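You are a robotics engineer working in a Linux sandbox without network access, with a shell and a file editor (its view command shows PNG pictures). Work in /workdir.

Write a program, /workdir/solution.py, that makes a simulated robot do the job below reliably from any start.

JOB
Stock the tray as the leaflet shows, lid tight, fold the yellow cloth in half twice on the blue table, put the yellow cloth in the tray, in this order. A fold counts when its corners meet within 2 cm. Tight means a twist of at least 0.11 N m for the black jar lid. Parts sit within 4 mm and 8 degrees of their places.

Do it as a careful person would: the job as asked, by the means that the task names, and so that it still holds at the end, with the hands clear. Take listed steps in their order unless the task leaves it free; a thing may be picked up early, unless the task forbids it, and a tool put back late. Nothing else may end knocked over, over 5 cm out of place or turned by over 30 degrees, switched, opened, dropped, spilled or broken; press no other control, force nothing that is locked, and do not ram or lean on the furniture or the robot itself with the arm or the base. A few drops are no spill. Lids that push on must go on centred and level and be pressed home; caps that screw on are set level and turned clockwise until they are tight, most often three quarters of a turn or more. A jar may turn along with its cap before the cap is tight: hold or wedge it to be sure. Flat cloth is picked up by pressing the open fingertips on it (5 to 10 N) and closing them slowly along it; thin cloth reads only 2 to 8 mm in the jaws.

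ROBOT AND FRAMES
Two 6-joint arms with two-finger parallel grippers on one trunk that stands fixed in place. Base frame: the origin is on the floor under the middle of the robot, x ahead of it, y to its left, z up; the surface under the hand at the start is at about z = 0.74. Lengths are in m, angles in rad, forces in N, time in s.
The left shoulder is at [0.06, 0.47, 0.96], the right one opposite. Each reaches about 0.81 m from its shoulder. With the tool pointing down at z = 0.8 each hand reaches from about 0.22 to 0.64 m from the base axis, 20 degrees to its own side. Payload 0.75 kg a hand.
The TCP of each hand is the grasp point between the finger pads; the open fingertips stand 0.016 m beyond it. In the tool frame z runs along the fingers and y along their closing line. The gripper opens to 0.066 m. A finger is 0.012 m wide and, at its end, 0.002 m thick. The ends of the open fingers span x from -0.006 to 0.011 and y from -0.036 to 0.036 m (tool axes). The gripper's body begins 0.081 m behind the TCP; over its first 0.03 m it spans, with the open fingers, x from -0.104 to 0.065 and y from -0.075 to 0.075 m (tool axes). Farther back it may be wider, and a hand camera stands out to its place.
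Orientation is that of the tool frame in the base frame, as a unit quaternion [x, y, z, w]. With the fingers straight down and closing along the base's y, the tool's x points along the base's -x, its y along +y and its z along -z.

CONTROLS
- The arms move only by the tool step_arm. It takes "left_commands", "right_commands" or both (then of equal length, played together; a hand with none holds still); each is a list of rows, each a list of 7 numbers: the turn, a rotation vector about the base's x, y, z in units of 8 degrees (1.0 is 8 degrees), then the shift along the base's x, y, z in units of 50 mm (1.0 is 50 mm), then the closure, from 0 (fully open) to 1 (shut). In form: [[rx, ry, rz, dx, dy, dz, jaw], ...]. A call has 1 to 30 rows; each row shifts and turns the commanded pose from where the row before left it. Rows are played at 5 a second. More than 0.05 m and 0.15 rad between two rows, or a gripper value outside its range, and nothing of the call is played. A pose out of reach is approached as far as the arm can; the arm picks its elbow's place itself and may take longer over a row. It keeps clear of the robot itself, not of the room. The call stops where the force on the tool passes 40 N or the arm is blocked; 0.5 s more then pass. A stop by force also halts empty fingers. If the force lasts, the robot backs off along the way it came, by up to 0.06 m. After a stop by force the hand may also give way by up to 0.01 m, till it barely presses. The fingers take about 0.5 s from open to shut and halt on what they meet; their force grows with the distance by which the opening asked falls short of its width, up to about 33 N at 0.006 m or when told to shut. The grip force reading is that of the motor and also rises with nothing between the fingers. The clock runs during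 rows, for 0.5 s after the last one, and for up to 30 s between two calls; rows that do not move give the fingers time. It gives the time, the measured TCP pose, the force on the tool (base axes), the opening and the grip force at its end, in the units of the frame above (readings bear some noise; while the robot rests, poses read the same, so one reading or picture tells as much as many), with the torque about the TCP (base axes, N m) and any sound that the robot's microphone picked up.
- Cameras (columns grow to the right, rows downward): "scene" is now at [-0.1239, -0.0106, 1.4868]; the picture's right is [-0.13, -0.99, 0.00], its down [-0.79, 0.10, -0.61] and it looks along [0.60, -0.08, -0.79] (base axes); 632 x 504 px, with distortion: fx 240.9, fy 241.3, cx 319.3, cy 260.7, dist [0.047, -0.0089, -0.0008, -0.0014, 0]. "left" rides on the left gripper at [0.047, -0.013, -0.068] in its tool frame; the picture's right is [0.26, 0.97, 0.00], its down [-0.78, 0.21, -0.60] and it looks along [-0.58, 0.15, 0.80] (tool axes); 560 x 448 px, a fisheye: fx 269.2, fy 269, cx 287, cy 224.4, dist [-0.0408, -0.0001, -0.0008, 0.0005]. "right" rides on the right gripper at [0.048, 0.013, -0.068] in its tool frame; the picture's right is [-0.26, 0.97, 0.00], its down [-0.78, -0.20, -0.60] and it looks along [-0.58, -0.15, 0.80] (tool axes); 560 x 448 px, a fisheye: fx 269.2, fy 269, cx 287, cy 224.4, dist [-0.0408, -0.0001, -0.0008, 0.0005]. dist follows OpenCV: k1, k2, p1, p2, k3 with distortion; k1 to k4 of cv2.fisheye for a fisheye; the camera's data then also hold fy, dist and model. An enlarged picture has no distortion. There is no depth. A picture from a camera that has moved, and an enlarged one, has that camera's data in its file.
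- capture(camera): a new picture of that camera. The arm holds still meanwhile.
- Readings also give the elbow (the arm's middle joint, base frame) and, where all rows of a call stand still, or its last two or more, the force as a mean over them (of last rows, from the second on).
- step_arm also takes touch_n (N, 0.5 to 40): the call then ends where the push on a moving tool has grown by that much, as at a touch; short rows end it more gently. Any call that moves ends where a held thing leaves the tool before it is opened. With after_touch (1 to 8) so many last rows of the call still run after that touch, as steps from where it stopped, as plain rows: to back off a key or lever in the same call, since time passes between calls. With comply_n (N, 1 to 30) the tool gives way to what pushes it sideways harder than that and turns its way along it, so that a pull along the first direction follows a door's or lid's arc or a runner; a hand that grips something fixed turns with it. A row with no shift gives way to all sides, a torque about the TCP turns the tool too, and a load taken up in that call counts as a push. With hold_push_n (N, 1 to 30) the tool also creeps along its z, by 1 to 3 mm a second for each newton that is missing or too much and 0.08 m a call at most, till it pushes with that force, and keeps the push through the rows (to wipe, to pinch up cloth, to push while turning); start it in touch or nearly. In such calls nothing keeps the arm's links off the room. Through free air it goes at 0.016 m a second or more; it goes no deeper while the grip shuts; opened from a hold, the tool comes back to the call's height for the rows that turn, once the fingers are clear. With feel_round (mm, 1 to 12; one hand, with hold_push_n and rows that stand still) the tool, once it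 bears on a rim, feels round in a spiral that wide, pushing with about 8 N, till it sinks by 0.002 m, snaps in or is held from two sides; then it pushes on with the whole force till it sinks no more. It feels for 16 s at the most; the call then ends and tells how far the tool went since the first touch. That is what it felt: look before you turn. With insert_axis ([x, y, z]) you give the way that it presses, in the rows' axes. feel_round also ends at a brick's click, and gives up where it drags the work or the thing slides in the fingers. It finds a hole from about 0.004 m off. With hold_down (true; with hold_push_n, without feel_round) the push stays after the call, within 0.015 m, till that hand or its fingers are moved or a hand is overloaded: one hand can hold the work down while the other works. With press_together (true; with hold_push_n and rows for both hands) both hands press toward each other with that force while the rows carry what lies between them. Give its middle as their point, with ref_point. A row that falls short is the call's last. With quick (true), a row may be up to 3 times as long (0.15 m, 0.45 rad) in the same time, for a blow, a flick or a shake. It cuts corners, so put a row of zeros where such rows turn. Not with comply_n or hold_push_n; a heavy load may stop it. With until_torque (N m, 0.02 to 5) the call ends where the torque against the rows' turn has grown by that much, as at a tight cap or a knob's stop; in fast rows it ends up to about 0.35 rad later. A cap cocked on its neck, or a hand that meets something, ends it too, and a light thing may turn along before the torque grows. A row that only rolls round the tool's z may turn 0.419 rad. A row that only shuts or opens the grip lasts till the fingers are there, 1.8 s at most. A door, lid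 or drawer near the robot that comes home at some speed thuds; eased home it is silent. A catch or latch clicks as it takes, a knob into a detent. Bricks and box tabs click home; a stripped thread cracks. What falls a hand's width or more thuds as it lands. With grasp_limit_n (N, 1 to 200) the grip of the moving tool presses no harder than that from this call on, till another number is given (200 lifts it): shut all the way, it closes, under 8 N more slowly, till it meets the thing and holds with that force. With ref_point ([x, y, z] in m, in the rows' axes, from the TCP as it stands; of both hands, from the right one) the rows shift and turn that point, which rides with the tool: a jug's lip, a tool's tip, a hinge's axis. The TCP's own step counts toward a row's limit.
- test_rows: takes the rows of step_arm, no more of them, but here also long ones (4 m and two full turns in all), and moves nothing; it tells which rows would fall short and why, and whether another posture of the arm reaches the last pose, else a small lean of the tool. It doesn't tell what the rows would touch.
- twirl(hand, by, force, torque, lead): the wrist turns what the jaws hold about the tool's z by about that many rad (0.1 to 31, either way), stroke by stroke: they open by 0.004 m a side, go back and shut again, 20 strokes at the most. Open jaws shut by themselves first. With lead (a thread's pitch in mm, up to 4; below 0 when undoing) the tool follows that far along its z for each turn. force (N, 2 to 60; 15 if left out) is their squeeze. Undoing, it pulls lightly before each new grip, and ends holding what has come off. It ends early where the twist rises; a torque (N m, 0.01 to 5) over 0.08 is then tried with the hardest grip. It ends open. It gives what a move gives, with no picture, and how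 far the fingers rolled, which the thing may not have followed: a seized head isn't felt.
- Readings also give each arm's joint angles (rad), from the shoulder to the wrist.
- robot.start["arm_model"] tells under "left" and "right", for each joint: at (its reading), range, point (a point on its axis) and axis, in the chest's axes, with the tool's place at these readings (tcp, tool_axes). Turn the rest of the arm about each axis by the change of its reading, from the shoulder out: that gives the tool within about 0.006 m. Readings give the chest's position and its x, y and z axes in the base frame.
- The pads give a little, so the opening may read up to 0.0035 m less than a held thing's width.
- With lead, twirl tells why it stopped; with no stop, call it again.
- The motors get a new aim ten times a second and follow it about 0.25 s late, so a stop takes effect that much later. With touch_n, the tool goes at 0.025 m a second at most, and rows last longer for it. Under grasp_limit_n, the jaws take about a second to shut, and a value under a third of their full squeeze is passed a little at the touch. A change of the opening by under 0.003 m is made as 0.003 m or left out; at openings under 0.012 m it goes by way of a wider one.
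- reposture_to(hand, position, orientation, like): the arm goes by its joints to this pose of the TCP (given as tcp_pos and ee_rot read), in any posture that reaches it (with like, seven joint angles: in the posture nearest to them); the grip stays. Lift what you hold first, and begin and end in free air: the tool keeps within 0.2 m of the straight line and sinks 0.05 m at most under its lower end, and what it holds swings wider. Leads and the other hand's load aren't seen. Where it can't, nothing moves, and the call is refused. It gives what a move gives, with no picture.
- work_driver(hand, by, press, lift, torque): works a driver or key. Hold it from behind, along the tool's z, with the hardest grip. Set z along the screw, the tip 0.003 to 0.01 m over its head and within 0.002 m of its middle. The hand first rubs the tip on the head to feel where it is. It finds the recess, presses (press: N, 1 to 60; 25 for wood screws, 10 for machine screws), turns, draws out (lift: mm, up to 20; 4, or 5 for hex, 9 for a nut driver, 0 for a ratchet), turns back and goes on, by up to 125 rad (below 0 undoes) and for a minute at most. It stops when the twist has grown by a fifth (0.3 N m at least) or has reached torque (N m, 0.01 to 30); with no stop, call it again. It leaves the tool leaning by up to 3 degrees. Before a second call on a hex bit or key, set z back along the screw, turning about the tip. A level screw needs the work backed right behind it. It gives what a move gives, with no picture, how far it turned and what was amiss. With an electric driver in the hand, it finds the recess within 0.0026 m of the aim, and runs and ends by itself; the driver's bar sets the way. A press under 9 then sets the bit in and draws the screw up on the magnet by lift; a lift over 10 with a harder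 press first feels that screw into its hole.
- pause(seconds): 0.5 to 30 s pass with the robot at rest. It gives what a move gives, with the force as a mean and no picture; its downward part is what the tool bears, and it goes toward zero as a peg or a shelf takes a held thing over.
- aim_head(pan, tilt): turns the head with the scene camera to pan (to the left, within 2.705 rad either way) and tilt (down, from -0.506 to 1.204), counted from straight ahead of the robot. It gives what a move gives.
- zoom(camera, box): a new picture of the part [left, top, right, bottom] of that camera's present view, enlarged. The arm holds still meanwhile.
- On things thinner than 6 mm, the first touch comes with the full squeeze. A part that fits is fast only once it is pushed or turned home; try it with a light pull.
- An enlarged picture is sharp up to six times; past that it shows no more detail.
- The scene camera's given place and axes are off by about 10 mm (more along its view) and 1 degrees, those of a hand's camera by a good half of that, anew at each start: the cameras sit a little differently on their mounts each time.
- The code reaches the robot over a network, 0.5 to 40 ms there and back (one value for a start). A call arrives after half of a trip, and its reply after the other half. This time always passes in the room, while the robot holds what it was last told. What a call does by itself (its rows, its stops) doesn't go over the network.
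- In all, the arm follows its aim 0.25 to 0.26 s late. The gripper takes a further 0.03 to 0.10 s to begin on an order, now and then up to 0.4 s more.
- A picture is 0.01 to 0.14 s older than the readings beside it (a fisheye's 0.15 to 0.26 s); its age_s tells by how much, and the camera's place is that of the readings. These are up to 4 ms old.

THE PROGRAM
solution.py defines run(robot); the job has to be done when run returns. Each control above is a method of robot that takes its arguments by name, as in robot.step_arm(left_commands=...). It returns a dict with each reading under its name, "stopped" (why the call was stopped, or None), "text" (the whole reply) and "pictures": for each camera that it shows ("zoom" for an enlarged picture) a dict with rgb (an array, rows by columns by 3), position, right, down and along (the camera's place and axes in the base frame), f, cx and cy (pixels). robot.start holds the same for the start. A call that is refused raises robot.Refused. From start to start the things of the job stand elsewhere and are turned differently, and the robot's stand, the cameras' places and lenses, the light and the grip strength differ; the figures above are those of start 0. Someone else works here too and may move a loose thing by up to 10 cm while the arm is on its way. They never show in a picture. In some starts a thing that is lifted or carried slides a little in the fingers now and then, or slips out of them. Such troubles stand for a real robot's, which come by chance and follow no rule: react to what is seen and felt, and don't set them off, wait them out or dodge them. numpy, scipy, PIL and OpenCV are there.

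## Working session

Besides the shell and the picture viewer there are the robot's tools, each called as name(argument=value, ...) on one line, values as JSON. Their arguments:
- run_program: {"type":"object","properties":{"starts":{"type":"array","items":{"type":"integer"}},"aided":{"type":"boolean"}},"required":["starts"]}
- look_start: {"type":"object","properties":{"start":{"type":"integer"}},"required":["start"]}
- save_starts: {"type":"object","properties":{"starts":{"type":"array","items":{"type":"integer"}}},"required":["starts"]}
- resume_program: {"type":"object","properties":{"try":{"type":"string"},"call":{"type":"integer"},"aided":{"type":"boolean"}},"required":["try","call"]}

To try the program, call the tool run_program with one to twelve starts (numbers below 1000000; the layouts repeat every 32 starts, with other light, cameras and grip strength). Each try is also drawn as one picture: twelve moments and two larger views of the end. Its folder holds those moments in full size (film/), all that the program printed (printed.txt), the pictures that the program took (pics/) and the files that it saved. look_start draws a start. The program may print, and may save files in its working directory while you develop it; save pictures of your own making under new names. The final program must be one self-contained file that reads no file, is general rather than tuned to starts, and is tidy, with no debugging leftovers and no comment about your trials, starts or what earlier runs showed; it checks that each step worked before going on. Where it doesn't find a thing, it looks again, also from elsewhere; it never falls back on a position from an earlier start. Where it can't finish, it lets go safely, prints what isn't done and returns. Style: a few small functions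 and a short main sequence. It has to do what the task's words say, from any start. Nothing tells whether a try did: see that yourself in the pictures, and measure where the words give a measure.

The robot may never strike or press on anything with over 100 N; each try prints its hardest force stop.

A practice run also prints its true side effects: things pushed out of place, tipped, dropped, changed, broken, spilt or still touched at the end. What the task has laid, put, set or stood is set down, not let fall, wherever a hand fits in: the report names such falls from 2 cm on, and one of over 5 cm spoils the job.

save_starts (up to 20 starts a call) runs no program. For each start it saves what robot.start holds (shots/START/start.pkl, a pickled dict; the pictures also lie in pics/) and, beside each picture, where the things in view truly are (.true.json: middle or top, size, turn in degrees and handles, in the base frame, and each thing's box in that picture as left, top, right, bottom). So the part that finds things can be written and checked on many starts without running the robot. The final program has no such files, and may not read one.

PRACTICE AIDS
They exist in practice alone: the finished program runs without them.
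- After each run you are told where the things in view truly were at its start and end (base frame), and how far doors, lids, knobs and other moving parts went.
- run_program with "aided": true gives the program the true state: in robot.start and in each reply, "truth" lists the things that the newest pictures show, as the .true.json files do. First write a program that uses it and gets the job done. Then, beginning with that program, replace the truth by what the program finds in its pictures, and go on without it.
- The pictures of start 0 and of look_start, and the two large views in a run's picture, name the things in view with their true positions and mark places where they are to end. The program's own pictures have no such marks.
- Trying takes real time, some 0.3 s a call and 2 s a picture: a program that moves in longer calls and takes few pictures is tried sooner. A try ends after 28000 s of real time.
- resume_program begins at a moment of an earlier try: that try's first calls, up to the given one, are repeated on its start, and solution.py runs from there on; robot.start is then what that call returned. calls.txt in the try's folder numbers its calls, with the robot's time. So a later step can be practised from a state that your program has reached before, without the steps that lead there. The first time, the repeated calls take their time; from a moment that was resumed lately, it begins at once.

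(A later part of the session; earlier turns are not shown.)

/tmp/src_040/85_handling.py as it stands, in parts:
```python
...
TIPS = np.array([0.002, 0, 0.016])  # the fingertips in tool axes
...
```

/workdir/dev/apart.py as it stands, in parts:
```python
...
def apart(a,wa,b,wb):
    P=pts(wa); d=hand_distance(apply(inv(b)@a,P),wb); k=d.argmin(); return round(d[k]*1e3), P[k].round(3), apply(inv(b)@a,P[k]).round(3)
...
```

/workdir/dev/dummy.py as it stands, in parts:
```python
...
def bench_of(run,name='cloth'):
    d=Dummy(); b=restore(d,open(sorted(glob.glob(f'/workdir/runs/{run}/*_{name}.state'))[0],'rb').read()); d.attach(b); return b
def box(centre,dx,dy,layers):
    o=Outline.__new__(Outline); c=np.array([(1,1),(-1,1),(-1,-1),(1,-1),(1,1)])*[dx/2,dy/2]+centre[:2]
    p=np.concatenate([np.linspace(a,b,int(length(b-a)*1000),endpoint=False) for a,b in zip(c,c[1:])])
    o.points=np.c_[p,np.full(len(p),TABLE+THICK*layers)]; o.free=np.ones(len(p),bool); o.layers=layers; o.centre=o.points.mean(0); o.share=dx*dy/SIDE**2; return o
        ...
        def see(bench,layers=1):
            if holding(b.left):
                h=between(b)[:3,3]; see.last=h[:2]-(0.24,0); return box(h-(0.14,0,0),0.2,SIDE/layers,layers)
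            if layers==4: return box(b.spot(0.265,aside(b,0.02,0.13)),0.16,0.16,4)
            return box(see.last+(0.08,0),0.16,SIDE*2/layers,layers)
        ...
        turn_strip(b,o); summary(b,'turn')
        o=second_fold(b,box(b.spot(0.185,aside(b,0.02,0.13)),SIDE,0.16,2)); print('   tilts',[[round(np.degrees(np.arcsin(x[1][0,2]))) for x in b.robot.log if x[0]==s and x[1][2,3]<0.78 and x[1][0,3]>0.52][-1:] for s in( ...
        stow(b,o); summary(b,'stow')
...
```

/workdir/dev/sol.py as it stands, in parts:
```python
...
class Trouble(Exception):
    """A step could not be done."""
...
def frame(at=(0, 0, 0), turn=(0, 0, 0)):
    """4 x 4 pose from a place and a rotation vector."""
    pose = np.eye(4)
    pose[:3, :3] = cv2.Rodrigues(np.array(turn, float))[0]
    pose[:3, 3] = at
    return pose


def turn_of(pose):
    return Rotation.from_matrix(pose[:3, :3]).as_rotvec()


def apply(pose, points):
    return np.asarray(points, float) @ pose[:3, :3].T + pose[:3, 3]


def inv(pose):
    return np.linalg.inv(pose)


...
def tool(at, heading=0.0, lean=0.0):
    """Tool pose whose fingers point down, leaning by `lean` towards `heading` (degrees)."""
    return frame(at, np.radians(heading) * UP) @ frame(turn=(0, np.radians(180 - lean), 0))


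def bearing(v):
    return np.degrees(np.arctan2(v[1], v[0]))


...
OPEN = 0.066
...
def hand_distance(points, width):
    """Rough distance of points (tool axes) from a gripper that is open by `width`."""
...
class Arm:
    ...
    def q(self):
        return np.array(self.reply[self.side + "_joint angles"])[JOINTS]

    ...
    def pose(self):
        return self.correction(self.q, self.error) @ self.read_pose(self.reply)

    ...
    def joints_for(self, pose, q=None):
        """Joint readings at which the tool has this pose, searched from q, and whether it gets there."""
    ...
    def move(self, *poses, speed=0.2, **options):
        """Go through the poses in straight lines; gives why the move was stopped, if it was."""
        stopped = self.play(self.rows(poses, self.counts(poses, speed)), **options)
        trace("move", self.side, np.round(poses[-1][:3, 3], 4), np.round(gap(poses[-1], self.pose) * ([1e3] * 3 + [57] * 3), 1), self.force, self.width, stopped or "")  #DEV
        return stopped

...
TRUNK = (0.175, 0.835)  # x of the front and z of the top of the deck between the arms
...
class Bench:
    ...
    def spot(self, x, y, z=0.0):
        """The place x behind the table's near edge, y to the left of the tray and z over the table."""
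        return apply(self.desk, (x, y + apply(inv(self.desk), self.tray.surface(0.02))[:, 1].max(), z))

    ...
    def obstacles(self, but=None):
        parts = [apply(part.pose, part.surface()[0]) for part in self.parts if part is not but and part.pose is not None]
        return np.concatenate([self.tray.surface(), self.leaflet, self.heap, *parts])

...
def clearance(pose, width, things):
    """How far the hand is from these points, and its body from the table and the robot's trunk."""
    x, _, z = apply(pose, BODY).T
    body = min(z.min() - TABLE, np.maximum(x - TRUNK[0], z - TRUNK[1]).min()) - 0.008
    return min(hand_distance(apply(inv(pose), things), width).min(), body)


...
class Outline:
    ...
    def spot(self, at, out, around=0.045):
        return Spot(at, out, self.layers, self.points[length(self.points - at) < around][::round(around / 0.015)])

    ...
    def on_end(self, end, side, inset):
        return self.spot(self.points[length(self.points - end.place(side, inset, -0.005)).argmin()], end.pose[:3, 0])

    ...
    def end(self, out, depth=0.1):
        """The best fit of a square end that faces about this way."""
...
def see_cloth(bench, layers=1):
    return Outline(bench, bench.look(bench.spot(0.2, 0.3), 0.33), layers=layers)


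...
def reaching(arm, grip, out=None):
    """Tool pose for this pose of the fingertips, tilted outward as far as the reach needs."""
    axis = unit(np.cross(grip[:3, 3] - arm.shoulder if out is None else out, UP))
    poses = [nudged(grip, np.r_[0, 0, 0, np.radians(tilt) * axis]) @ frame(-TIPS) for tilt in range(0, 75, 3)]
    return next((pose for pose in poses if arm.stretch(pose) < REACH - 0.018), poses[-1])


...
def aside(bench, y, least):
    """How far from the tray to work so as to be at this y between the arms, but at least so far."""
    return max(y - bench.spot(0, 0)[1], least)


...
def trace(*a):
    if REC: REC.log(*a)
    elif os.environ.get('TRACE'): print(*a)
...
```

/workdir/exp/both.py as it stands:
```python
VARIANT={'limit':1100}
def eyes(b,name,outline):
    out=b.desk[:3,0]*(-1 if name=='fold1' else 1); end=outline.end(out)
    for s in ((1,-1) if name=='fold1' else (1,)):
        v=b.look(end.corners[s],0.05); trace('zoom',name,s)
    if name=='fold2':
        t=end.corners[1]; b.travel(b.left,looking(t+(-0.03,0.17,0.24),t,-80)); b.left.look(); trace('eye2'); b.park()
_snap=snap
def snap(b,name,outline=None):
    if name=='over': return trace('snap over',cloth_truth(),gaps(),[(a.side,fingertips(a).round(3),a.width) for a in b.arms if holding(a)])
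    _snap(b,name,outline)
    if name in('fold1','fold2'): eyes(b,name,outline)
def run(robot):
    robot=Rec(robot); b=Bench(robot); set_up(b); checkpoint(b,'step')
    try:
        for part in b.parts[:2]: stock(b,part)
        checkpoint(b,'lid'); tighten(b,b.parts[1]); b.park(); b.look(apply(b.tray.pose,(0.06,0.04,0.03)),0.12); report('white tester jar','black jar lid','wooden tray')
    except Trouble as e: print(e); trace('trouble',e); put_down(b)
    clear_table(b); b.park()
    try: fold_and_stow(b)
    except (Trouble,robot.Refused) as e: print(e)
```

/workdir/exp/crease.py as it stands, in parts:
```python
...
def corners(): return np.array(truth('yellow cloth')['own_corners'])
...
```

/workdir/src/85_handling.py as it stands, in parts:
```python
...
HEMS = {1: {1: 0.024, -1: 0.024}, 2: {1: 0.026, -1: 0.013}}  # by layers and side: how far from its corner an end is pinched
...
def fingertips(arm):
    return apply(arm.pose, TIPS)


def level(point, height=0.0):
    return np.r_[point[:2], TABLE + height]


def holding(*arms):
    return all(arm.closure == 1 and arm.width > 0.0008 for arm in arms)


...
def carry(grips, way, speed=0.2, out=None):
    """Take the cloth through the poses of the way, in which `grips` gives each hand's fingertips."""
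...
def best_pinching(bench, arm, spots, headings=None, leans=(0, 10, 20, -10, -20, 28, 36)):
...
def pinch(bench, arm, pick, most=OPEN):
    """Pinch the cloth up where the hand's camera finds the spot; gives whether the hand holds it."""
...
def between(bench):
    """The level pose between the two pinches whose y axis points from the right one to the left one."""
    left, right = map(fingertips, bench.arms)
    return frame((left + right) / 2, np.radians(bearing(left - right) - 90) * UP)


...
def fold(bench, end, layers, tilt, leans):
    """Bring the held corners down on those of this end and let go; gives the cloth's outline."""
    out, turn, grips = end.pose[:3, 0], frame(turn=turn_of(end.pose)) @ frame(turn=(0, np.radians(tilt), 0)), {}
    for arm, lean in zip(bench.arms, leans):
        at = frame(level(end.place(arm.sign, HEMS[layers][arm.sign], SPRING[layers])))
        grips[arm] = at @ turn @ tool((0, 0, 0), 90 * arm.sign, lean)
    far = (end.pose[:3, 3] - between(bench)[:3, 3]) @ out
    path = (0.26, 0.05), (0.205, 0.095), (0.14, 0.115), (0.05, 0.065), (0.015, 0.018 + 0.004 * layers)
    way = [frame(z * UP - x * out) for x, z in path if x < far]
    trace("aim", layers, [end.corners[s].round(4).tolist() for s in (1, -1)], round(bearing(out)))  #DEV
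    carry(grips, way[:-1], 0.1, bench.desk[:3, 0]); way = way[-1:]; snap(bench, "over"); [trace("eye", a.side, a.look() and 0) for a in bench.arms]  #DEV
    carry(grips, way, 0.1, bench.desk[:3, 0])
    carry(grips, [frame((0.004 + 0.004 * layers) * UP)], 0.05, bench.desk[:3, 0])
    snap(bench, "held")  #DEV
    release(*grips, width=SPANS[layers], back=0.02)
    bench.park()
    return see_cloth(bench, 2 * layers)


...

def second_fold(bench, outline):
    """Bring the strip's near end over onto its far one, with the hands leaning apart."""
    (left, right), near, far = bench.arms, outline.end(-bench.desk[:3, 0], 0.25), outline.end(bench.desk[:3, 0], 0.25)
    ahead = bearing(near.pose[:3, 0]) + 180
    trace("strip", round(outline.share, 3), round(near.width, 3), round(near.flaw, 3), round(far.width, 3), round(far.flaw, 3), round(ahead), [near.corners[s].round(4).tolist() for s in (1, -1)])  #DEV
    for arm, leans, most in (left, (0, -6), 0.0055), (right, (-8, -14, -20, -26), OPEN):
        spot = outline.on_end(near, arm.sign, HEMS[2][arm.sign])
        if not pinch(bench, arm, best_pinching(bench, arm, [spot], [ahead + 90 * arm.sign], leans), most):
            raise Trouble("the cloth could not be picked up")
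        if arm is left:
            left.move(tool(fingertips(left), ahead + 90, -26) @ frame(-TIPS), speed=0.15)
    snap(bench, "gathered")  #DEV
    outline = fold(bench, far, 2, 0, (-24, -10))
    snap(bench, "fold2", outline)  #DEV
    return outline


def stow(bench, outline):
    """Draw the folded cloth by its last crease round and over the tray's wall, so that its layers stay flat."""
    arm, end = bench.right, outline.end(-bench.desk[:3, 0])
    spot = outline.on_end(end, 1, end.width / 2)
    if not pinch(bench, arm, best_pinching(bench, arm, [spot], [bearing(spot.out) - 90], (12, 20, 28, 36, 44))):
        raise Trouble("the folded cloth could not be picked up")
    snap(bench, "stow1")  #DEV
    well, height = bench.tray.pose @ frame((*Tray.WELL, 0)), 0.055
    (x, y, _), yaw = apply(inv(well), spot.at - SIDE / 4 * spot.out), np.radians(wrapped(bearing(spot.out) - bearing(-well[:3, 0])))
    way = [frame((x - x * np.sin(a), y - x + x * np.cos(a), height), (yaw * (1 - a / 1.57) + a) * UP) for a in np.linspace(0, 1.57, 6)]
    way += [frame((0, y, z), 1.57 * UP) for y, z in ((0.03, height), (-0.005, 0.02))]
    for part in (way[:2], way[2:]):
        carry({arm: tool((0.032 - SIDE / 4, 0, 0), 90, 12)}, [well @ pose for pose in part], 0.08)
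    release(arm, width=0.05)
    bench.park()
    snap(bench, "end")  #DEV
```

```bash
cd /workdir; cat src/60_bench.py src/70_stock.py
```

```text
# ---------------------------------------------------------------- the bench: calibration and map

LEAFLET_UP = np.array([0.55, 0, 1])  # the slope of the leaflet's face
TRUNK = (0.175, 0.835)  # x of the front and z of the top of the deck between the arms


def looking(wrist, target, heading):
    """Tool pose with the wrist at a given place and the hand camera turned to the target."""
    pose = tool(wrist, heading)
    for _ in range(3):
        have, want = pose[:3, :3] @ unit((-0.35, 0, 0.94)), unit(target - apply(pose, (0.047, 0, 0.132)))
        pose = nudged(pose, np.r_[0, 0, 0, np.cross(have, want)])
    return pose @ frame((0, 0, 0.2))


class Bench:
    """The robot at its table: both arms, the head camera and the tray, in one calibrated frame."""

    # wrist places and headings from which each hand camera looks at the tray to calibrate its arm
    SIGHTS = {"right": [((0.23, -0.40, 1.12), 10), ((0.23, -0.16, 1.04), 10), ((0.23, -0.16, 1.04), 90),
                        ((0.50, -0.18, 1.06), 90), ((0.50, -0.18, 1.11), -60), ((0.51, -0.40, 1.06), -30)],
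              "left": [((0.30, 0.20, 1.14), 10), ((0.21, -0.05, 1.06), 10), ((0.21, -0.06, 1.02), -95),
                       ((0.39, 0.02, 1.06), -125), ((0.46, 0.10, 1.06), 10), ((0.48, 0.20, 1.06), -40)]}

    def __init__(self, robot):
        self.robot = robot
        self.left, self.right = self.arms = Arm(robot, "left"), Arm(robot, "right")
        self.head, self.correction, self.tray = None, np.eye(4), None
        self.bounds, self.desk, self.leaflet, self.heap = None, None, None, np.zeros((0, 3))
        self.parts = make_parts()
        self.loose = list(self.parts)

    def park(self, *arms):
        """Take the hands up and aside, out of the head camera's way."""
        for arm in arms or self.arms:
            home = tool((0.3, 0.45 * arm.sign, 1.06))
            if length(gap(arm.pose, home)) > 0.05:
                arm.move(raised(arm.pose, max(TABLE + 0.17 - arm.pose[2, 3], 0)), home, speed=0.24)

    def look(self, centre=None, radius=0.1):
        """A head picture: the whole view, or enlarged to a ball of this radius."""
        if centre is None:
            self.head = self.robot.capture(camera="scene")["pictures"]["scene"]
            return View(self.head, self.correction)
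        whole = View(self.head, self.correction)
        size = np.array(whole.rgb.shape[1::-1])
        depth = (centre - whole.eye) @ whole.pose[:3, 2]
        half = size * np.clip(self.head["f"] * radius / depth / size[1], 1 / 14, 0.49)
        middle = np.clip(whole.project(centre), half, size - half)
        box = [int(round(v)) for v in np.r_[middle - half, middle + half]]
        return View(self.robot.zoom(camera="scene", box=box)["pictures"]["zoom"], self.correction)

    def find_tray(self):
        """Find the tray, and by it the true pose of the head camera over the table."""
        for pan, tilt in ((0.0, 0.88), (-0.35, 0.8), (0.35, 0.95)):
            self.robot.aim_head(pan=pan, tilt=tilt)
            self.tray = Tray(rough_tray(self.look()))
            view = self.look(self.tray.pose[:3, 3], 0.19)
            x, share = fit_shape([view], self.tray, lambda x: [view.pose @ inv(nudged(view.pose, x)) @ self.tray.pose],
                                 [0.03] * 6, reaches=(24, 12, 8, 5, 3, 2))
            trace("head", np.round(x * ([1e3] * 3 + [57] * 3), 1), share)  #DEV
            if share[0] > 0.5:
                self.correction = nudged(view.pose, x) @ inv(view.pose)
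                return
        raise Trouble("the tray was not found")

    def track_tray(self):
        """Follow the tray if it has been moved; gives the picture of it."""
        for attempt in range(2):
            start = rough_tray(self.look()) if attempt else self.tray.pose
            view = self.look(start[:3, 3], 0.19)
            x, share = fit_shape([view], self.tray, lambda x: [nudged(start, np.r_[x[:2], 0, 0, 0, x[2]])],
                                 [0.02, 0.02, 0.05], reaches=(12, 8, 5, 3, 2))
            move = nudged(start, np.r_[x[:2], 0, 0, 0, x[2]]) @ inv(self.tray.pose)
            trace("tray", share, np.round(x * 1000, 1))  #DEV
            if share[0] > 0.45:
                if length(apply(move, self.tray.hole("stick")) - self.tray.hole("stick")) > 0.002:
                    self.move_tray(move)
                break
        return view

    def move_tray(self, move):
        for thing in [self.tray] + [part for part in self.parts if part not in self.loose]:
            thing.pose = move @ thing.pose

    def calibrate(self):
        """Fit the arms' errors and the tray's place to hand pictures of the tray."""
        views, first = [], self.tray.pose
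        for arm in self.arms:
            for wrist, heading in self.SIGHTS[arm.side]:
                arm.move(looking(wrist, apply(first, (0.03, 0, 0.02)), heading), speed=0.24)
                views.append((arm, arm.look()))
            self.park(arm)
        self.fit(views)

    def fit(self, views):
        first = self.tray.pose

        def parts(x):
            return {self.left: x[:18], self.right: x[18:36]}, nudged(first, np.r_[x[36:38], 0, 0, 0, x[38]])

        def place(x):
            errors, tray = parts(x)
            return [inv(arm.camera_correction(view.q, errors[arm])) @ tray for arm, view in views]

        x, shares = fit_shape([view for _, view in views], self.tray, place, np.r_[ARM_SPREAD, ARM_SPREAD, 0.02, 0.02, 0.03],
                              reaches=(45, 30, 20, 12, 8, 5, 3, 2))
        errors, self.tray.pose = parts(x)
        self.left.error, self.right.error = errors[self.left], errors[self.right]
        self.correction = self.tray.pose @ inv(first) @ self.correction
        trace("calibrated", np.round(shares, 2), self.tray.pose[:3, 3], np.degrees(turn_of(self.tray.pose)))  #DEV
        for arm in self.arms: trace(arm.side, np.round(np.degrees(arm.error[:6]), 2), np.round(arm.error[6:] * 1000, 1))  #DEV
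        if np.median(shares.reshape(2, -1), 1).min() < 0.55:
            raise Trouble("the hand cameras could not make out the tray")

    def map_table(self):
        """Find the blue table's bounds and the face of the leaflet that stands on it."""
        view, grid = self.look(), plane_grid((0.1, -0.8), (1.1, 0.8), 0.005, TABLE)
        pixels = view.project(grid)
        blue = (sample(view.likeness("table"), pixels) > 0.3) & view.contains(pixels)
        blue = grid[largest(blue) > 0]
        self.bounds = ConvexHull(blue[:, :2]).equations
        along = frame(turn=np.radians(wrapped(4 * cv2.minAreaRect(np.float32(blue[:, :2]))[2]) / 4) * UP)
        self.desk = along @ frame((np.percentile(apply(inv(along), blue)[:, 0], 0.5), 0, TABLE))
        trace("desk", self.desk[:3, 3], np.degrees(turn_of(self.desk)[2]))  #DEV
        view = self.look(apply(self.tray.pose, (0.2, 0.2, 0.05)), 0.25)
        places = plane_grid(*apply(self.tray.pose, [(0.1, 0, 0), (0.3, 0.5, 0)])[:, :2], 0.005, TABLE).reshape(-1, 3)
        white, along = view.likeness("white"), np.linspace(0.01, 0.1, 8)[:, None]
        face = np.r_[along * (0, -2, 0) + 0.006 * LEAFLET_UP, along * LEAFLET_UP + (0, -0.006, 0)]
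        beside = np.r_[along * (0, -2, 0) - (0.008, 0, 0), along * LEAFLET_UP + (0, 0.008, 0)]
        best = (-np.inf, None)
        for turn in (frame(turn=np.radians(yaw) * UP) for yaw in range(-12, 13, 2)):
            on, off = (sample(white, view.project(places[:, None] + apply(turn, p))).mean(1) for p in (face, beside))
            best = max(best, ((on - off).max(), shifted(turn, places[(on - off).argmax()])), key=lambda b: b[0])
        trace("leaflet", best[0], best[1][:3, 3], np.degrees(turn_of(best[1])[2]))  #DEV
        self.leaflet = apply(best[1], [(0, -y, 0) + z * LEAFLET_UP for y in np.linspace(0, 0.42, 29)
                                       for z in np.linspace(0, 0.265, 20)])

    def on_table(self, points, margin=0.0):
        return (np.asarray(points)[..., :2] @ self.bounds[:, :2].T + self.bounds[:, 2]).max(-1) < -margin

    def spot(self, x, y, z=0.0):
        """The place x behind the table's near edge, y to the left of the tray and z over the table."""
        return apply(self.desk, (x, y + apply(inv(self.desk), self.tray.surface(0.02))[:, 1].max(), z))

    def table_places(self, step, margin=0.0):
        """Places on the table that the tray and the leaflet leave free."""
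        places = plane_grid((0.15, -0.6), (0.85, 0.7), step, TABLE).reshape(-1, 3)
        places = places[self.on_table(places, margin) & ~self.tray.covers(places, margin)]
        return places[cKDTree(self.leaflet[:, :2]).query(places[:, :2])[0] > 0.012 + margin]

    def overlook(self):
        """Pictures of the table and the tray, the head's first, each with the places to search in it."""
        self.park()
        tray_view = self.track_tray()
        on_table, on_tray = self.table_places(0.004, 0.004), self.tray.surface(0.004)
        yield self.look(apply(self.tray.pose, (0.05, 0.33, 0.02)), 0.36), on_table
        yield tray_view, on_tray[on_tray[:, 2] < TABLE + 0.01]
        yield tray_view, on_tray[on_tray[:, 2] > TABLE + 0.01]
        for arm, y in ((self.left, 0.4), (self.right, 0.15), (self.left, 0.2)):
            target = apply(self.tray.pose, (0, y, 0))
            self.travel(arm, looking(target + 0.38 * UP + 0.12 * unit(arm.shoulder - target), target,
                                     bearing(target - arm.shoulder)))
            view = arm.look()
            self.park(arm)
            yield view, on_table

    def survey(self, wanted, distrust=False):
        """Map the cloth and the loose parts anew, looking from elsewhere too until the wanted part is found."""
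        for i, (view, places) in enumerate(self.overlook()):
            if i == 0:
                grid = plane_grid((0.15, -0.6), (0.85, 0.7), 0.01, TABLE + 0.01)
                cloth = (sample(view.likeness("cloth"), view.project(grid)) > 0.3) & self.on_table(grid)
                depth = cv2.distanceTransform(largest(cloth & ~self.tray.covers(grid, 0.03)), cv2.DIST_L2, 3)
                self.heap = (grid + np.minimum(0.012 * depth, 0.055)[..., None] * UP)[depth > 0]
            for part in self.loose if i == 0 else [wanted]:
                pose = part.search(view, places)
                part.pose = part.pose if pose is None and (i or part is not wanted) else pose
            if wanted.pose is not None and (i or not distrust):
                return
        if wanted.pose is None:
            raise Trouble(f"the {wanted.name} was not found")

    def obstacles(self, but=None):
        parts = [apply(part.pose, part.surface()[0]) for part in self.parts if part is not but and part.pose is not None]
        return np.concatenate([self.tray.surface(), self.leaflet, self.heap, *parts])

    def travel(self, arm, goal, load=None):
        """Go to the goal over whatever is in the way. `load` is a carried part and its pose in the tool."""
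        things = self.obstacles(load and load[0])
        tree = cKDTree(things)
        carried = apply(load[1], load[0].surface(0.01)[0]) if load else np.zeros((1, 3))
        start, level = arm.pose, max(arm.pose[2, 3], goal[2, 3])
        for lift in np.arange(0, 0.25, 0.02):
            ends = [arm.within_reach(raised(pose, level + lift - pose[2, 3])) for pose in (start, goal)]
            way = arm.swing(*ends)
            if all(clearance(pose, arm.width, things) > 0.015 and tree.query(apply(pose, carried))[0].min() > 0.022
                   and pose[2, 3] > level - 0.02 for pose in way):
                break
        return arm.move(*way, goal, speed=0.24)


def clearance(pose, width, things):
    """How far the hand is from these points, and its body from the table and the robot's trunk."""
    x, _, z = apply(pose, BODY).T
    body = min(z.min() - TABLE, np.maximum(x - TRUNK[0], z - TRUNK[1]).min()) - 0.008
    return min(hand_distance(apply(inv(pose), things), width).min(), body)


# ---------------------------------------------------------------- stocking the tray

DEPTH = 0.02  # of the holes
LID_RESTS, LID_SINKS = 0.047, 0.005  # how high on the jar the loose lid rests, and how far it screws down
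LID_TURN, STEP = 540, 8  # degrees: the length of its thread, and one row of turning
TIGHT = 0.11  # N m
PLAY = 0.016  # how much wider than a part the fingers open


def opening(part, play=PLAY):
    return min(2 * part.girth(part.grip) + play, OPEN)


def effort(arm, pose, width, things):
    """The cost of working at this pose: infinite where the arm cannot get or the hand does not fit."""
    if arm.stretch(pose) > REACH:
        return np.inf
    room = min(clearance(raised(pose, up), width, things) for up in (0, 0.03))
    if room < 0.003:
        return np.inf
    return arm.strain(pose) + 0.1 * arm.strain(arm.within_reach(raised(pose, 0.06))) + 0.01 / min(room, 0.02)


def holds(part, pose):
    """Ways to take the part at this pose: (lean, tool pose) for the fingers round its gripping height."""
    if pose[2, 2] > 0.5:
        ways = [(lean, heading) for lean in (0, 10, 20, 30, 36, 42) for heading in range(0, 360, 15)]
    else:
        ways = [(lean, bearing(pose[:3, 2]) + flip) for lean in (-40, -35, -28, -20, 0, 15, 30, 50) for flip in (0, 180)]
    return [(lean, tool(apply(pose, UP * part.grip), heading, lean) @ frame(-PINCH)) for lean, heading in ways]


def best_placing(arm, part, held, goals, things):
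    """The cheapest of the goal poses for a part with this pose in the tool: (cost, tool pose)."""
    poses = [goal @ inv(held) for goal in goals]
    return min(((effort(arm, pose, opening(part, 0.008), things), pose) for pose in poses), key=lambda p: p[0])


def best_move(bench, arm, part, pose, goals):
    """The cheapest way for an arm to take the part at `pose` to one of the goals: (cost, tool pose to take it)."""
    things, best, placings = bench.obstacles(part), (np.inf, None), {}
    for lean, hand in holds(part, pose):
        cost = effort(arm, hand, opening(part), things) + abs(lean) / 15
        if cost < best[0]:
            key = lean if pose[2, 2] > 0.5 else hand.tobytes()
            if key not in placings:
                placings[key] = best_placing(arm, part, inv(hand) @ pose, goals, things)[0]
            best = min(best, (cost + placings[key], hand), key=lambda b: b[0])
    return best


def spins(pose):
    return [pose @ frame(turn=np.radians(spin) * UP) for spin in range(0, 360, 15)]


def seat(bench, part):
    """The part's pose when it is in its place."""
    if part.name == "lid":
        return frame(bench.tray.hole("jar") + (LID_RESTS - DEPTH) * UP)
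    return frame(bench.tray.hole(part.name) - DEPTH * UP)


def resting(part, spot, heading=None):
    stance = part.stance(heading)
    return shifted(stance, spot - apply(stance, UP * part.height / 2) * [1, 1, 0])


def plan(bench, part, wanted):
    """Arm, tool pose to take the part, and where to set it down out of the wanted part's way or on its own; None is its seat."""
    right, seats = bench.right, spins(seat(bench, part))
    cost, hand = best_move(bench, right, part, part.pose, seats) if part is wanted else (np.inf, None)
    best = (cost, right, hand, None)
    spots = bench.table_places(0.02, 0.05)
    spots = spots if part is wanted else spots[length(spots - wanted.pose[:3, 3]) > 0.16]
    room = cKDTree(bench.obstacles(part)[:, :2]).query(spots[:, :2])[0]
    far = np.max([length(spots - arm.shoulder) for arm in bench.arms], 0)
    for tried, spot in enumerate(spots[np.argsort(far - 2 * np.minimum(room, 0.07))[:12]]):
        if best[0] < 6 + 2 * tried:
            break
        upright = resting(part, spot)
        stops = [(best_move(bench, right, part, upright, seats)[0] + 2, upright)]
        for heading in range(-135, 181, 45) if part.pose[2, 2] < 0.5 else ():
            pose = resting(part, spot, heading)
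            stops.append((2 + min(best_move(bench, right, part, pose, seats)[0],
                                  best_move(bench, right, part, pose, spins(upright))[0] / 4 + stops[0][0]), pose))
        for later, pose in sorted(stops, key=lambda stop: stop[0]):
            for arm in bench.arms if later < best[0] else ():
                now, hand = best_move(bench, arm, part, part.pose, spins(pose))
                best = min(best, (later + now / 4, arm, hand, pose), key=lambda b: b[0])
    trace("cost", cost, best[0])  #DEV
    return best[1:] if best[0] < np.inf else None


def next_move(bench, wanted):
    """The part to move and the plan for it: the wanted one, or else the nearest one that may be in its way."""
    parts = [part for part in bench.loose if part.pose is not None]
    for part in sorted(parts, key=lambda part: length(part.pose[:3, 3] - wanted.pose[:3, 3]))[:3]:
        if way := plan(bench, part, wanted):
            return part, *way
    raise Trouble(f"no hand can get at the {wanted.name}")


def approach(bench, arm, part, hand, width):
    """Bring the hand to this pose at the part, following it by the hand's camera; gives whether it is still there."""
    held, top = inv(hand) @ part.pose, apply(part.pose, part.surface()[0])[:, 2].max()
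    arm.closure = closure_for(width)
    bench.travel(arm, arm.within_reach(raised(hand, max(top + 0.04 - hand[2, 3], 0.03))))
    for height in (0.012, 0):
        pose, share = part.refine([arm.look()], part.pose, reach=0.008)
        trace("take", part.name, round(share, 2), np.round(gap(part.pose, pose)[:3] * 1000, 1), np.round(gap(pose @ inv(held), arm.pose) * 1000, 1))  #DEV
        if share < 0.42 or not arm.lower(raised(pose @ inv(held), height)):
            return False
        part.pose = pose
    return True


def take(bench, arm, part, hand):
    """Grip the part; gives its pose in the tool, or None if the hand has missed it."""
    if approach(bench, arm, part, hand, opening(part)):
        held = inv(arm.pose) @ part.pose
        held[1, 3] -= apply(held, UP * part.grip)[1]
        if abs(arm.grip(0, 5) - 2 * part.girth(part.grip) + 0.001) < 0.004:
            return held
    let_go(arm, part)
    return None


def let_go(arm, part):
    arm.grip(opening(part, 0.01))
    arm.move(raised(arm.pose, 0.02), speed=0.08)
    arm.move(arm.within_reach(raised(arm.pose, 0.05)))


def sight_held(bench, arm, part, held):
    """The part's pose in the tool as the hand's and the head's cameras show it now: it may have slid down."""
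    hand = arm.pose
    views = [arm.look(), bench.look(apply(hand @ held, UP * part.height / 2), 0.06)]
    views[1].hand, views[1].width = hand, arm.width
    best = (0.35, held)
    for slide in np.arange(0, min(part.height - part.grip + 0.004, 0.03), 0.007):
        if best[0] < 0.6:
            pose, share = part.refine(views, raised(hand @ held, -slide), [0.004, 0.001, 0.004, 0.015, 0.15, 0.015], hand)
            trace("held", part.name, slide, round(share, 2), np.round(gap(held, inv(hand) @ pose) * ([1e3] * 3 + [57] * 3), 1))  #DEV
            best = max(best, (share - 2 * slide, inv(hand) @ pose), key=lambda b: b[0])
    return best[1]


def put(bench, arm, part, held, stop):
    """Carry the part to the stop, or without one to its seat, and lower it there; gives whether it got there."""
    goal = seat(bench, part) if stop is None else stop
    rim = 0 if stop is not None else 0.004 if part.name == "lid" else DEPTH
    hand = best_placing(arm, part, held, spins(goal), bench.obstacles(part))[1]
    arm.move(raised(arm.pose, 0.02), speed=0.1)
    bench.travel(arm, arm.within_reach(raised(hand, rim + 0.04)), (part, held))
    for _ in range(4):
        arm.lower(raised(hand, rim + 0.022))
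        if arm.width < part.girth(part.grip):
            return False
        held = sight_held(bench, arm, part, held)
        hand = min((pose @ inv(held) for pose in spins(goal)), key=lambda pose: length(gap(hand, pose)))
        free = arm.lower(raised(hand, rim + 0.002)) and arm.lower(hand)
        if rim and not free:
            arm.press(4, feel_round=4)
        part.pose = arm.pose @ held
        trace("put", part.name, np.round(gap(hand, arm.pose) * 1000, 1))  #DEV
        if not rim or part.pose[2, 3] - goal[2, 3] < max(rim / 2, 0.004):
            arm.ease()
            return True
        arm.move(raised(hand, rim + 0.03), speed=0.1)
    return False


def seated(bench, part):
    """Whether the head camera shows the part in its place."""
    bench.park()
    bench.track_tray()
    goal = seat(bench, part)
    view = bench.look(apply(goal, UP * part.grip), 0.07)
    pose, share = part.refine([view], goal, [0.002, 0.002, 0.002, 0.05, 0.05, 1e-3])
    trace("seated", part.name, round(share, 2), np.round(gap(goal, pose) * ([1e3] * 3 + [57] * 3), 1), part.match(view, frame(), goal[None, :3, 3]))  #DEV
    return share > (0.75 if part.name == "lid" else 0.45)


def stock(bench, wanted):
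    """Bring a part to its place, by way of a free spot if the right hand cannot take it there at once."""
    misses = 0
    for _ in range(10):
        bench.survey(wanted, distrust=misses % 3 == 2)
        part, arm, hand, stop = next_move(bench, wanted)
        trace("plan", part.name, arm.side, hand[:3, 3], np.round(hand[:3, 2], 2), None if stop is None else (stop[:3, 3], stop[:3, 2]))  #DEV
        held = take(bench, arm, part, hand)
        if held is None:
            misses += 1
            continue
        start = part.pose
        done = put(bench, arm, part, held, stop)
        if not done and arm.width > part.girth(part.grip):
            put(bench, arm, part, held, start)
        let_go(arm, part)
        if done and stop is None and seated(bench, part):
            part.pose = seat(bench, part)
            bench.loose.remove(part)
            return
    raise Trouble(f"the {wanted.name} could not be brought to its place")


def draw_tray(bench, goal, near):
    """Slide the tray by its front wall till it is so near to this pose."""
    arm, grip = bench.right, tool((0.004 - Tray.HALF[0], -0.075, 0.03), 90)
    for _ in range(3):
        bench.park()
        bench.track_tray()
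        trace("draw", np.round(gap(bench.tray.pose, goal) * ([1e3] * 3 + [57] * 3), 1))  #DEV
        if length(gap(bench.tray.pose, goal) * [1, 1, 1, 0, 0, 0.15]) < near:
            return
        arm.closure = closure_for(0.04)
        bench.travel(arm, raised(bench.tray.pose @ grip, 0.04))
        if arm.lower(bench.tray.pose @ grip) and arm.grip(0) > 0.004:
            arm.move(goal @ grip, speed=0.05)
            bench.move_tray(goal @ inv(bench.tray.pose))
        arm.grip(0.04)
        arm.move(raised(arm.pose, 0.05))
    raise Trouble("the tray could not be moved")


def on_lid(lid, heading):
    return tool(apply(lid.pose, UP * 0.007), heading) @ frame(-TIPS * UP)


def stroke(bench, arm, lid):
    """Headings of the longest clockwise turn that the hand can give the lid."""
    things, best, headings = bench.obstacles(lid), [], []
    for heading in range(168, -180, -STEP):
        fits = arm.strain(on_lid(lid, heading)) < np.inf and clearance(on_lid(lid, heading), OPEN, things) > 0.002
        headings = headings + [heading] if fits else []
        best = max(best, headings, key=len)
    return best[max(len(best) // 2 - 12, 0):][:24]


def turn_lid(arm, lid, steps, share):
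    """Press the gripped lid down with a share of the grip's force and turn it by some steps; gives the twists."""
    axis, twists, force = frame(lid.pose[:3, 3]), [], max(share * arm.reply["right_grip_force"], 14)
    arm.drive[1] = 1
    arm.play(arm.rows([arm.pose], [1], force) + arm.rest())
    start=arm.pose; trace("loaded", arm.force)  #DEV
    for run in np.array_split(range(steps), steps // 9 + 1):
        turns = [axis @ frame(turn=np.radians(-STEP * (k + 1)) * UP) @ inv(axis) @ arm.pose for k in range(len(run))]
        if arm.press(force, arm.rows(turns, [1] * len(turns), force)):
            arm.push = 0.0
            return []
        twists.append(arm.reply["right_ft_torque"][2])
    a=arm.pose  #DEV
    arm.move(arm.pose)
    trace("unloaded", steps, round(np.degrees(np.arccos(-a[2,2]))), round(force,1), twists, "slid", np.round(1000*(apply(a,TIPS)-apply(start,TIPS)),1), "back", np.round(1000*(fingertips(arm)-apply(a,TIPS)),1), arm.force)  #DEV
    return twists


def screw_down(bench, lid):
    """Turn the lid stroke by stroke, pressing the jar fast in its hole; gives whether the twist has risen enough."""
    arm, turned, idle, share = bench.right, 0, [], 0.5
    headings = stroke(bench, arm, lid)
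    for _ in range(14 * (len(headings) > 5)):
        lid.pose = raised(lid.pose, seat(bench, lid)[2, 3] - LID_SINKS * min(turned / LID_TURN, 1) - lid.pose[2, 3])
        if take(bench, arm, lid, on_lid(lid, headings[0])) is None:
            bench.park()
            bench.track_tray()
            lid.pose = seat(bench, lid)
            continue
        twists = turn_lid(arm, lid, len(headings) - 1, share)
        let_go(arm, lid)
        bench.look(apply(bench.tray.pose,(0.06,0.04,0.03)),0.12); j,l,t=truth('white tester jar'),truth('black jar lid'),truth('wooden tray'); trace("twist", turned, round(np.mean(twists or 0),2), *((j['yaw'], l['yaw'], l['centre'][2], t['centre'][:2], t['yaw']) if j else ()))  #DEV
        if turned < LID_TURN / 2:
            idle += twists
        elif turned >= LID_TURN and twists:
            if np.mean(twists) > np.median(idle) + TIGHT:
                return True
            share = min(share + 0.07, 0.7)
        turned += STEP * (len(headings) - 1) * bool(twists)
    return False


def tighten(bench, lid):
    """Screw the lid down with the hand upright, for which the tray may have to stand nearer for a while."""
    home, out = bench.tray.pose, (lid.pose[:3, 3] - bench.right.shoulder) * [1, 1, 0]
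    draw_tray(bench, shifted(home, -unit(out) * max(length(out) - 0.568, 0)), 0.016)
    tight = screw_down(bench, lid)
    draw_tray(bench, home, 0.03)
    lid.pose = raised(seat(bench, lid), -LID_SINKS)
    if not tight:
        raise Trouble("the lid did not get tight")
```

```bash
cd /workdir; cat > dev/farend.py <<'E'
from dummy import *
from sol import *
def hh(a,b):
    g=np.array([(x,y,z) for x in np.linspace(-0.13,0.08,22) for y in np.linspace(-0.08,0.08,9) for z in np.linspace(-0.2,0.016,22)])
    g=g[hand_distance(g,0.03)<=0.002]
    return hand_distance(apply(inv(a)@b,g),0.03).min()
for run in ('039_start67','039_start69','039_start87'):
    b=bench_of(run); b.heap=b.heap[:0]; things=b.obstacles(); c=b.spot(0.185,aside(b,0.02,0.13)); print(run,c)
    for x in (-0.145,0.153):
      L=reaching(b.left,tool(c+(x,0.054,0.012),90,-24),b.desk[:3,0])
      for h,leans in ((-90,(-10,)),(90,(10,16,22,28,34))):
        for lean in leans:
            p=reaching(b.right,tool(c+(x,-0.067,0.012),h,lean),b.desk[:3,0]); q,ok=b.right.joints_for(p)
            print(f'  x {x} h {h} lean {lean} tilt {np.degrees(np.arcsin(p[0,2])):.0f} clear {clearance(p,0.05,things):.3f} hands {hh(L,p):.3f} q',q.round(2),ok)
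      print('  left',b.left.joints_for(L)[0].round(2))
E
cd dev; python3 farend.py
```

```text
039_start67 [0.435 0.02  0.74 ]
  x -0.145 h -90 lean -10 tilt -0 clear 0.029 hands 0.042 q [1.03 0.62 1.68 0.18 0.71 2.44] True
  x -0.145 h 90 lean 10 tilt 0 clear 0.029 hands 0.001 q [ 1.04  0.63  1.66  0.17  0.72 -0.69] True
  x -0.145 h 90 lean 16 tilt 0 clear 0.028 hands 0.017 q [ 1.01  0.6   1.75  0.31  0.59 -0.84] True
  x -0.145 h 90 lean 22 tilt 0 clear 0.023 hands 0.034 q [ 0.98  0.57  1.84  0.54  0.48 -1.07] True
  x -0.145 h 90 lean 28 tilt 0 clear 0.017 hands 0.050 q [ 0.95  0.56  1.91  0.88  0.41 -1.43] True
  x -0.145 h 90 lean 34 tilt 0 clear 0.010 hands 0.067 q [ 0.92  0.56  1.97  1.31  0.4  -1.87] True
  left [0.91 0.52 1.97 0.75 0.42 1.84]
  x 0.153 h -90 lean -10 tilt 29 clear 0.009 hands 0.038 q [ 0.74  1.07  0.88 -0.3   0.71  2.42] True
  x 0.153 h 90 lean 10 tilt 29 clear 0.038 hands 0.001 q [ 0.75  1.08  0.86 -0.3   0.73 -0.72] True
  x 0.153 h 90 lean 16 tilt 23 clear 0.034 hands 0.016 q [ 0.69  1.08  0.84 -0.03  0.74 -0.95] True
  x 0.153 h 90 lean 22 tilt 19 clear 0.029 hands 0.032 q [ 0.65  1.07  0.87  0.18  0.71 -1.13] True
  x 0.153 h 90 lean 28 tilt 16 clear 0.023 hands 0.049 q [ 0.61  1.08  0.88  0.4   0.71 -1.32] True
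  x 0.153 h 90 lean 34 tilt 12 clear 0.016 hands 0.067 q [ 0.57  1.09  0.88  0.6   0.74 -1.48] True
  left [0.54 1.08 0.84 0.37 0.88 1.88]
039_start69 [0.435  0.0835 0.74  ]
  x -0.145 h -90 lean -10 tilt -0 clear 0.029 hands 0.042 q [1.09 0.78 1.38 0.13 0.83 2.58] True
  x -0.145 h 90 lean 10 tilt 0 clear 0.029 hands 0.001 q [ 1.09  0.79  1.36  0.13  0.84 -0.55] True
  x -0.145 h 90 lean 16 tilt 0 clear 0.029 hands 0.017 q [ 1.07  0.74  1.48  0.23  0.69 -0.65] True
  x -0.145 h 90 lean 22 tilt 0 clear 0.020 hands 0.034 q [ 1.05  0.71  1.58  0.38  0.55 -0.8 ] True
  x -0.145 h 90 lean 28 tilt 0 clear 0.014 hands 0.050 q [ 1.03  0.68  1.67  0.63  0.44 -1.05] True
  x -0.145 h 90 lean 34 tilt 0 clear 0.007 hands 0.067 q [ 1.    0.67  1.74  1.01  0.36 -1.44] True
  left [0.8  0.44 2.16 0.95 0.37 1.51]
  x 0.153 h -90 lean -10 tilt 56 clear -0.010 hands 0.042 q [ 0.9   1.22  0.84 -1.23  0.61 -3.  ] True
  x 0.153 h 90 lean 10 tilt 59 clear -0.016 hands 0.023 q [ 0.91  1.24  0.83 -1.33  0.63  0.23] True
  x 0.153 h 90 lean 16 tilt 46 clear 0.000 hands 0.029 q [ 0.85  1.16  0.86 -0.88  0.48 -0.17] True
  x 0.153 h 90 lean 22 tilt 36 clear -0.003 hands 0.037 q [ 0.78  1.14  0.85 -0.35  0.43 -0.64] True
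  x 0.153 h 90 lean 28 tilt 29 clear -0.013 hands 0.046 q [ 0.73  1.14  0.83  0.08  0.44 -1.03] True
  x 0.153 h 90 lean 34 tilt 24 clear -0.016 hands 0.060 q [ 0.69  1.14  0.85  0.42  0.43 -1.35] True
  left [0.43 1.06 0.86 0.46 1.03 1.78]
039_start87 [0.485  0.0282 0.74  ]
  x -0.145 h -90 lean -10 tilt -0 clear 0.047 hands 0.042 q [0.95 0.72 1.5  0.18 0.78 2.36] True
  x -0.145 h 90 lean 10 tilt 0 clear 0.038 hands 0.001 q [ 0.95  0.73  1.48  0.17  0.79 -0.77] True
  x -0.145 h 90 lean 16 tilt 0 clear 0.029 hands 0.017 q [ 0.93  0.69  1.57  0.3   0.66 -0.9 ] True
  x -0.145 h 90 lean 22 tilt 0 clear 0.020 hands 0.034 q [ 0.9   0.66  1.66  0.49  0.55 -1.1 ] True
  x -0.145 h 90 lean 28 tilt 0 clear 0.014 hands 0.050 q [ 0.87  0.65  1.74  0.75  0.47 -1.37] True
  x -0.145 h 90 lean 34 tilt 0 clear 0.007 hands 0.067 q [ 0.84  0.64  1.8   1.09  0.44 -1.72] True
  left [0.82 0.58 1.85 0.59 0.5  1.82]
  x 0.153 h -90 lean -10 tilt 50 clear 0.003 hands 0.037 q [ 0.76  1.18  0.84 -0.96  0.49  2.93] True
  x 0.153 h 90 lean 10 tilt 53 clear -0.003 hands 0.009 q [ 0.77  1.19  0.86 -1.11  0.49 -0.07] True
  x 0.153 h 90 lean 16 tilt 43 clear 0.002 hands 0.015 q [ 0.71  1.16  0.85 -0.6   0.41 -0.55] True
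  x 0.153 h 90 lean 22 tilt 36 clear -0.002 hands 0.031 q [ 0.66  1.15  0.83 -0.13  0.39 -0.99] True
  x 0.153 h 90 lean 28 tilt 31 clear -0.009 hands 0.048 q [ 0.62  1.14  0.84  0.24  0.38 -1.34] True
  x 0.153 h 90 lean 34 tilt 27 clear -0.015 hands 0.066 q [ 0.58  1.16  0.83  0.58  0.43 -1.66] True
  left [0.56 1.11 0.85 0.19 0.62 1.83]
```

```bash
cd /workdir; python3 - <<'E'
p='src/85_handling.py'; s=open(p).read()
a=s.index('def second_fold'); b=s.index('def stow')
s=s[:a]+'''def second_fold(bench, outline):
    """Draw the strip nearer by its near end and bring that over onto the far one, with the hands leaning apart."""
    (left, right), near = bench.arms, outline.end(-bench.desk[:3, 0], 0.25)
    ahead = bearing(near.pose[:3, 0]) + 180
    trace("strip", round(outline.share, 3), round(near.width, 3), round(near.flaw, 3), round(ahead), [near.corners[s].round(4).tolist() for s in (1, -1)])  #DEV
    for arm, leans, most in (left, (0, -6), 0.0055), (right, (-8, -14, -20, -26), OPEN):
        spot = outline.on_end(near, arm.sign, HEMS[2][arm.sign])
        if not pinch(bench, arm, best_pinching(bench, arm, [spot], [ahead + 90 * arm.sign], leans), most):
            raise Trouble("the cloth could not be picked up")
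        if arm is left:
            left.move(tool(fingertips(left), ahead + 90, -26) @ frame(-TIPS), speed=0.15)
    start, span = between(bench)[:3, 3], near.width - sum(HEMS[2].values())
    grips = {arm: tool((0, arm.sign * span / 2, 0), 90 * arm.sign, -22) for arm in bench.arms}
    carry(grips, [frame(level((x, start[1]), z), turn_of(bench.desk)) for x, z in ((start[0] - 0.015, 0.05), (TRUNK[0] + 0.035, 0.08))], 0.08)
    outline = see_cloth(bench, 2)
    far = outline.end(bench.desk[:3, 0], 0.08)
    snap(bench, "gathered", outline)  #DEV
    trace("trailing", 2, round(far.width, 3), round(far.flaw, 3), round(bearing(far.pose[:3, 0])), far.pose[:3, 3].round(4))  #DEV
    outline = fold(bench, far, 2, 24, (-24, -12))
    snap(bench, "fold2", outline)  #DEV
    return outline


'''+s[b:]
s=s.replace("for x, z in path if x < far]","for x, z in path if x < far - 0.02]")
open(p,'w').write(s)
p='dev/dummy.py'; s=open(p).read()
s=s.replace("            if holding(b.left):\n","            if holding(b.left) and layers==2: return box(between(b)[:3,3]+(0.18,0.006,0),0.2,0.16,2)\n            if holding(b.left):\n")
s=s.replace("box(b.spot(0.265,aside(b,0.02,0.13)),0.16,0.16,4)","box(np.r_[0.41,b.spot(0.265,aside(b,0.02,0.13))[1:]],0.16,0.16,4)")
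s=s.replace("x[1][0,3]>0.52","x[1][0,3]>0.44")
open(p,'w').write(s)
E
python3 build.py exp/both.py; python3 dev/dummy.py | grep -v "fold1\|turn\|lid\|stroke"
```

```text
039_start67 [0.25 0.   0.74] [ 0.25   -0.1483  0.74  ]
   tilts [[-15], [-2]]
   fold2 left rows 98 ik True stretch 0.577 limits 0.12 q4 0.39 clear 0.022 at [0.283 0.08  0.792]
   fold2 right rows 92 ik True stretch 0.584 limits 0.13 q4 0.51 clear 0.023 at [ 0.287 -0.048  0.791]
   stow left rows 2 ik True stretch 0.387 limits 0.55 q4 1.52 clear 0.253 at [0.293 0.453 1.041]
   stow right rows 140 ik True stretch 0.569 limits 0.19 q4 0.76 clear 0.006 at [ 0.407 -0.332  0.769]
039_start69 [0.25 0.   0.74] [ 0.25   -0.0465  0.74  ]
   tilts [[-22], [18]]
   fold2 left rows 98 ik True stretch 0.565 limits 0.16 q4 0.35 clear 0.023 at [0.285 0.148 0.793]
   fold2 right rows 94 ik True stretch 0.577 limits 0.14 q4 0.59 clear 0.023 at [0.288 0.02  0.79 ]
   stow left rows 2 ik True stretch 0.387 limits 0.57 q4 1.50 clear 0.255 at [0.293 0.452 1.043]
   stow right rows 142 ik True stretch 0.578 limits 0.19 q4 0.71 clear 0.006 at [ 0.415 -0.228  0.769]
039_start87 [0.3  0.   0.74] [ 0.3    -0.1018  0.74  ]
   tilts [[-19], [0]]
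   fold2 left rows 98 ik True stretch 0.580 limits 0.09 q4 0.46 clear 0.023 at [0.206 0.096 0.83 ]
   fold2 right rows 99 ik True stretch 0.581 limits 0.15 q4 0.49 clear 0.025 at [ 0.207 -0.043  0.829]
   stow left rows 2 ik True stretch 0.387 limits 0.55 q4 1.51 clear 0.252 at [0.293 0.453 1.04 ]
   stow right rows 142 ik True stretch 0.571 limits 0.21 q4 0.72 clear 0.007 at [ 0.472 -0.283  0.77 ]
039_start82 [0.25 0.   0.74] [ 0.25  -0.195  0.74 ]
   tilts [[-15], [-3]]
   fold2 left rows 98 ik True stretch 0.577 limits 0.11 q4 0.36 clear 0.022 at [0.284 0.08  0.792]
   fold2 right rows 94 ik True stretch 0.584 limits 0.11 q4 0.51 clear 0.023 at [ 0.288 -0.047  0.791]
   stow left rows 2 ik True stretch 0.387 limits 0.57 q4 1.49 clear 0.252 at [0.293 0.453 1.04 ]
   stow right rows 143 ik True stretch 0.568 limits 0.06 q4 0.76 clear 0.005 at [ 0.414 -0.379  0.768]
```

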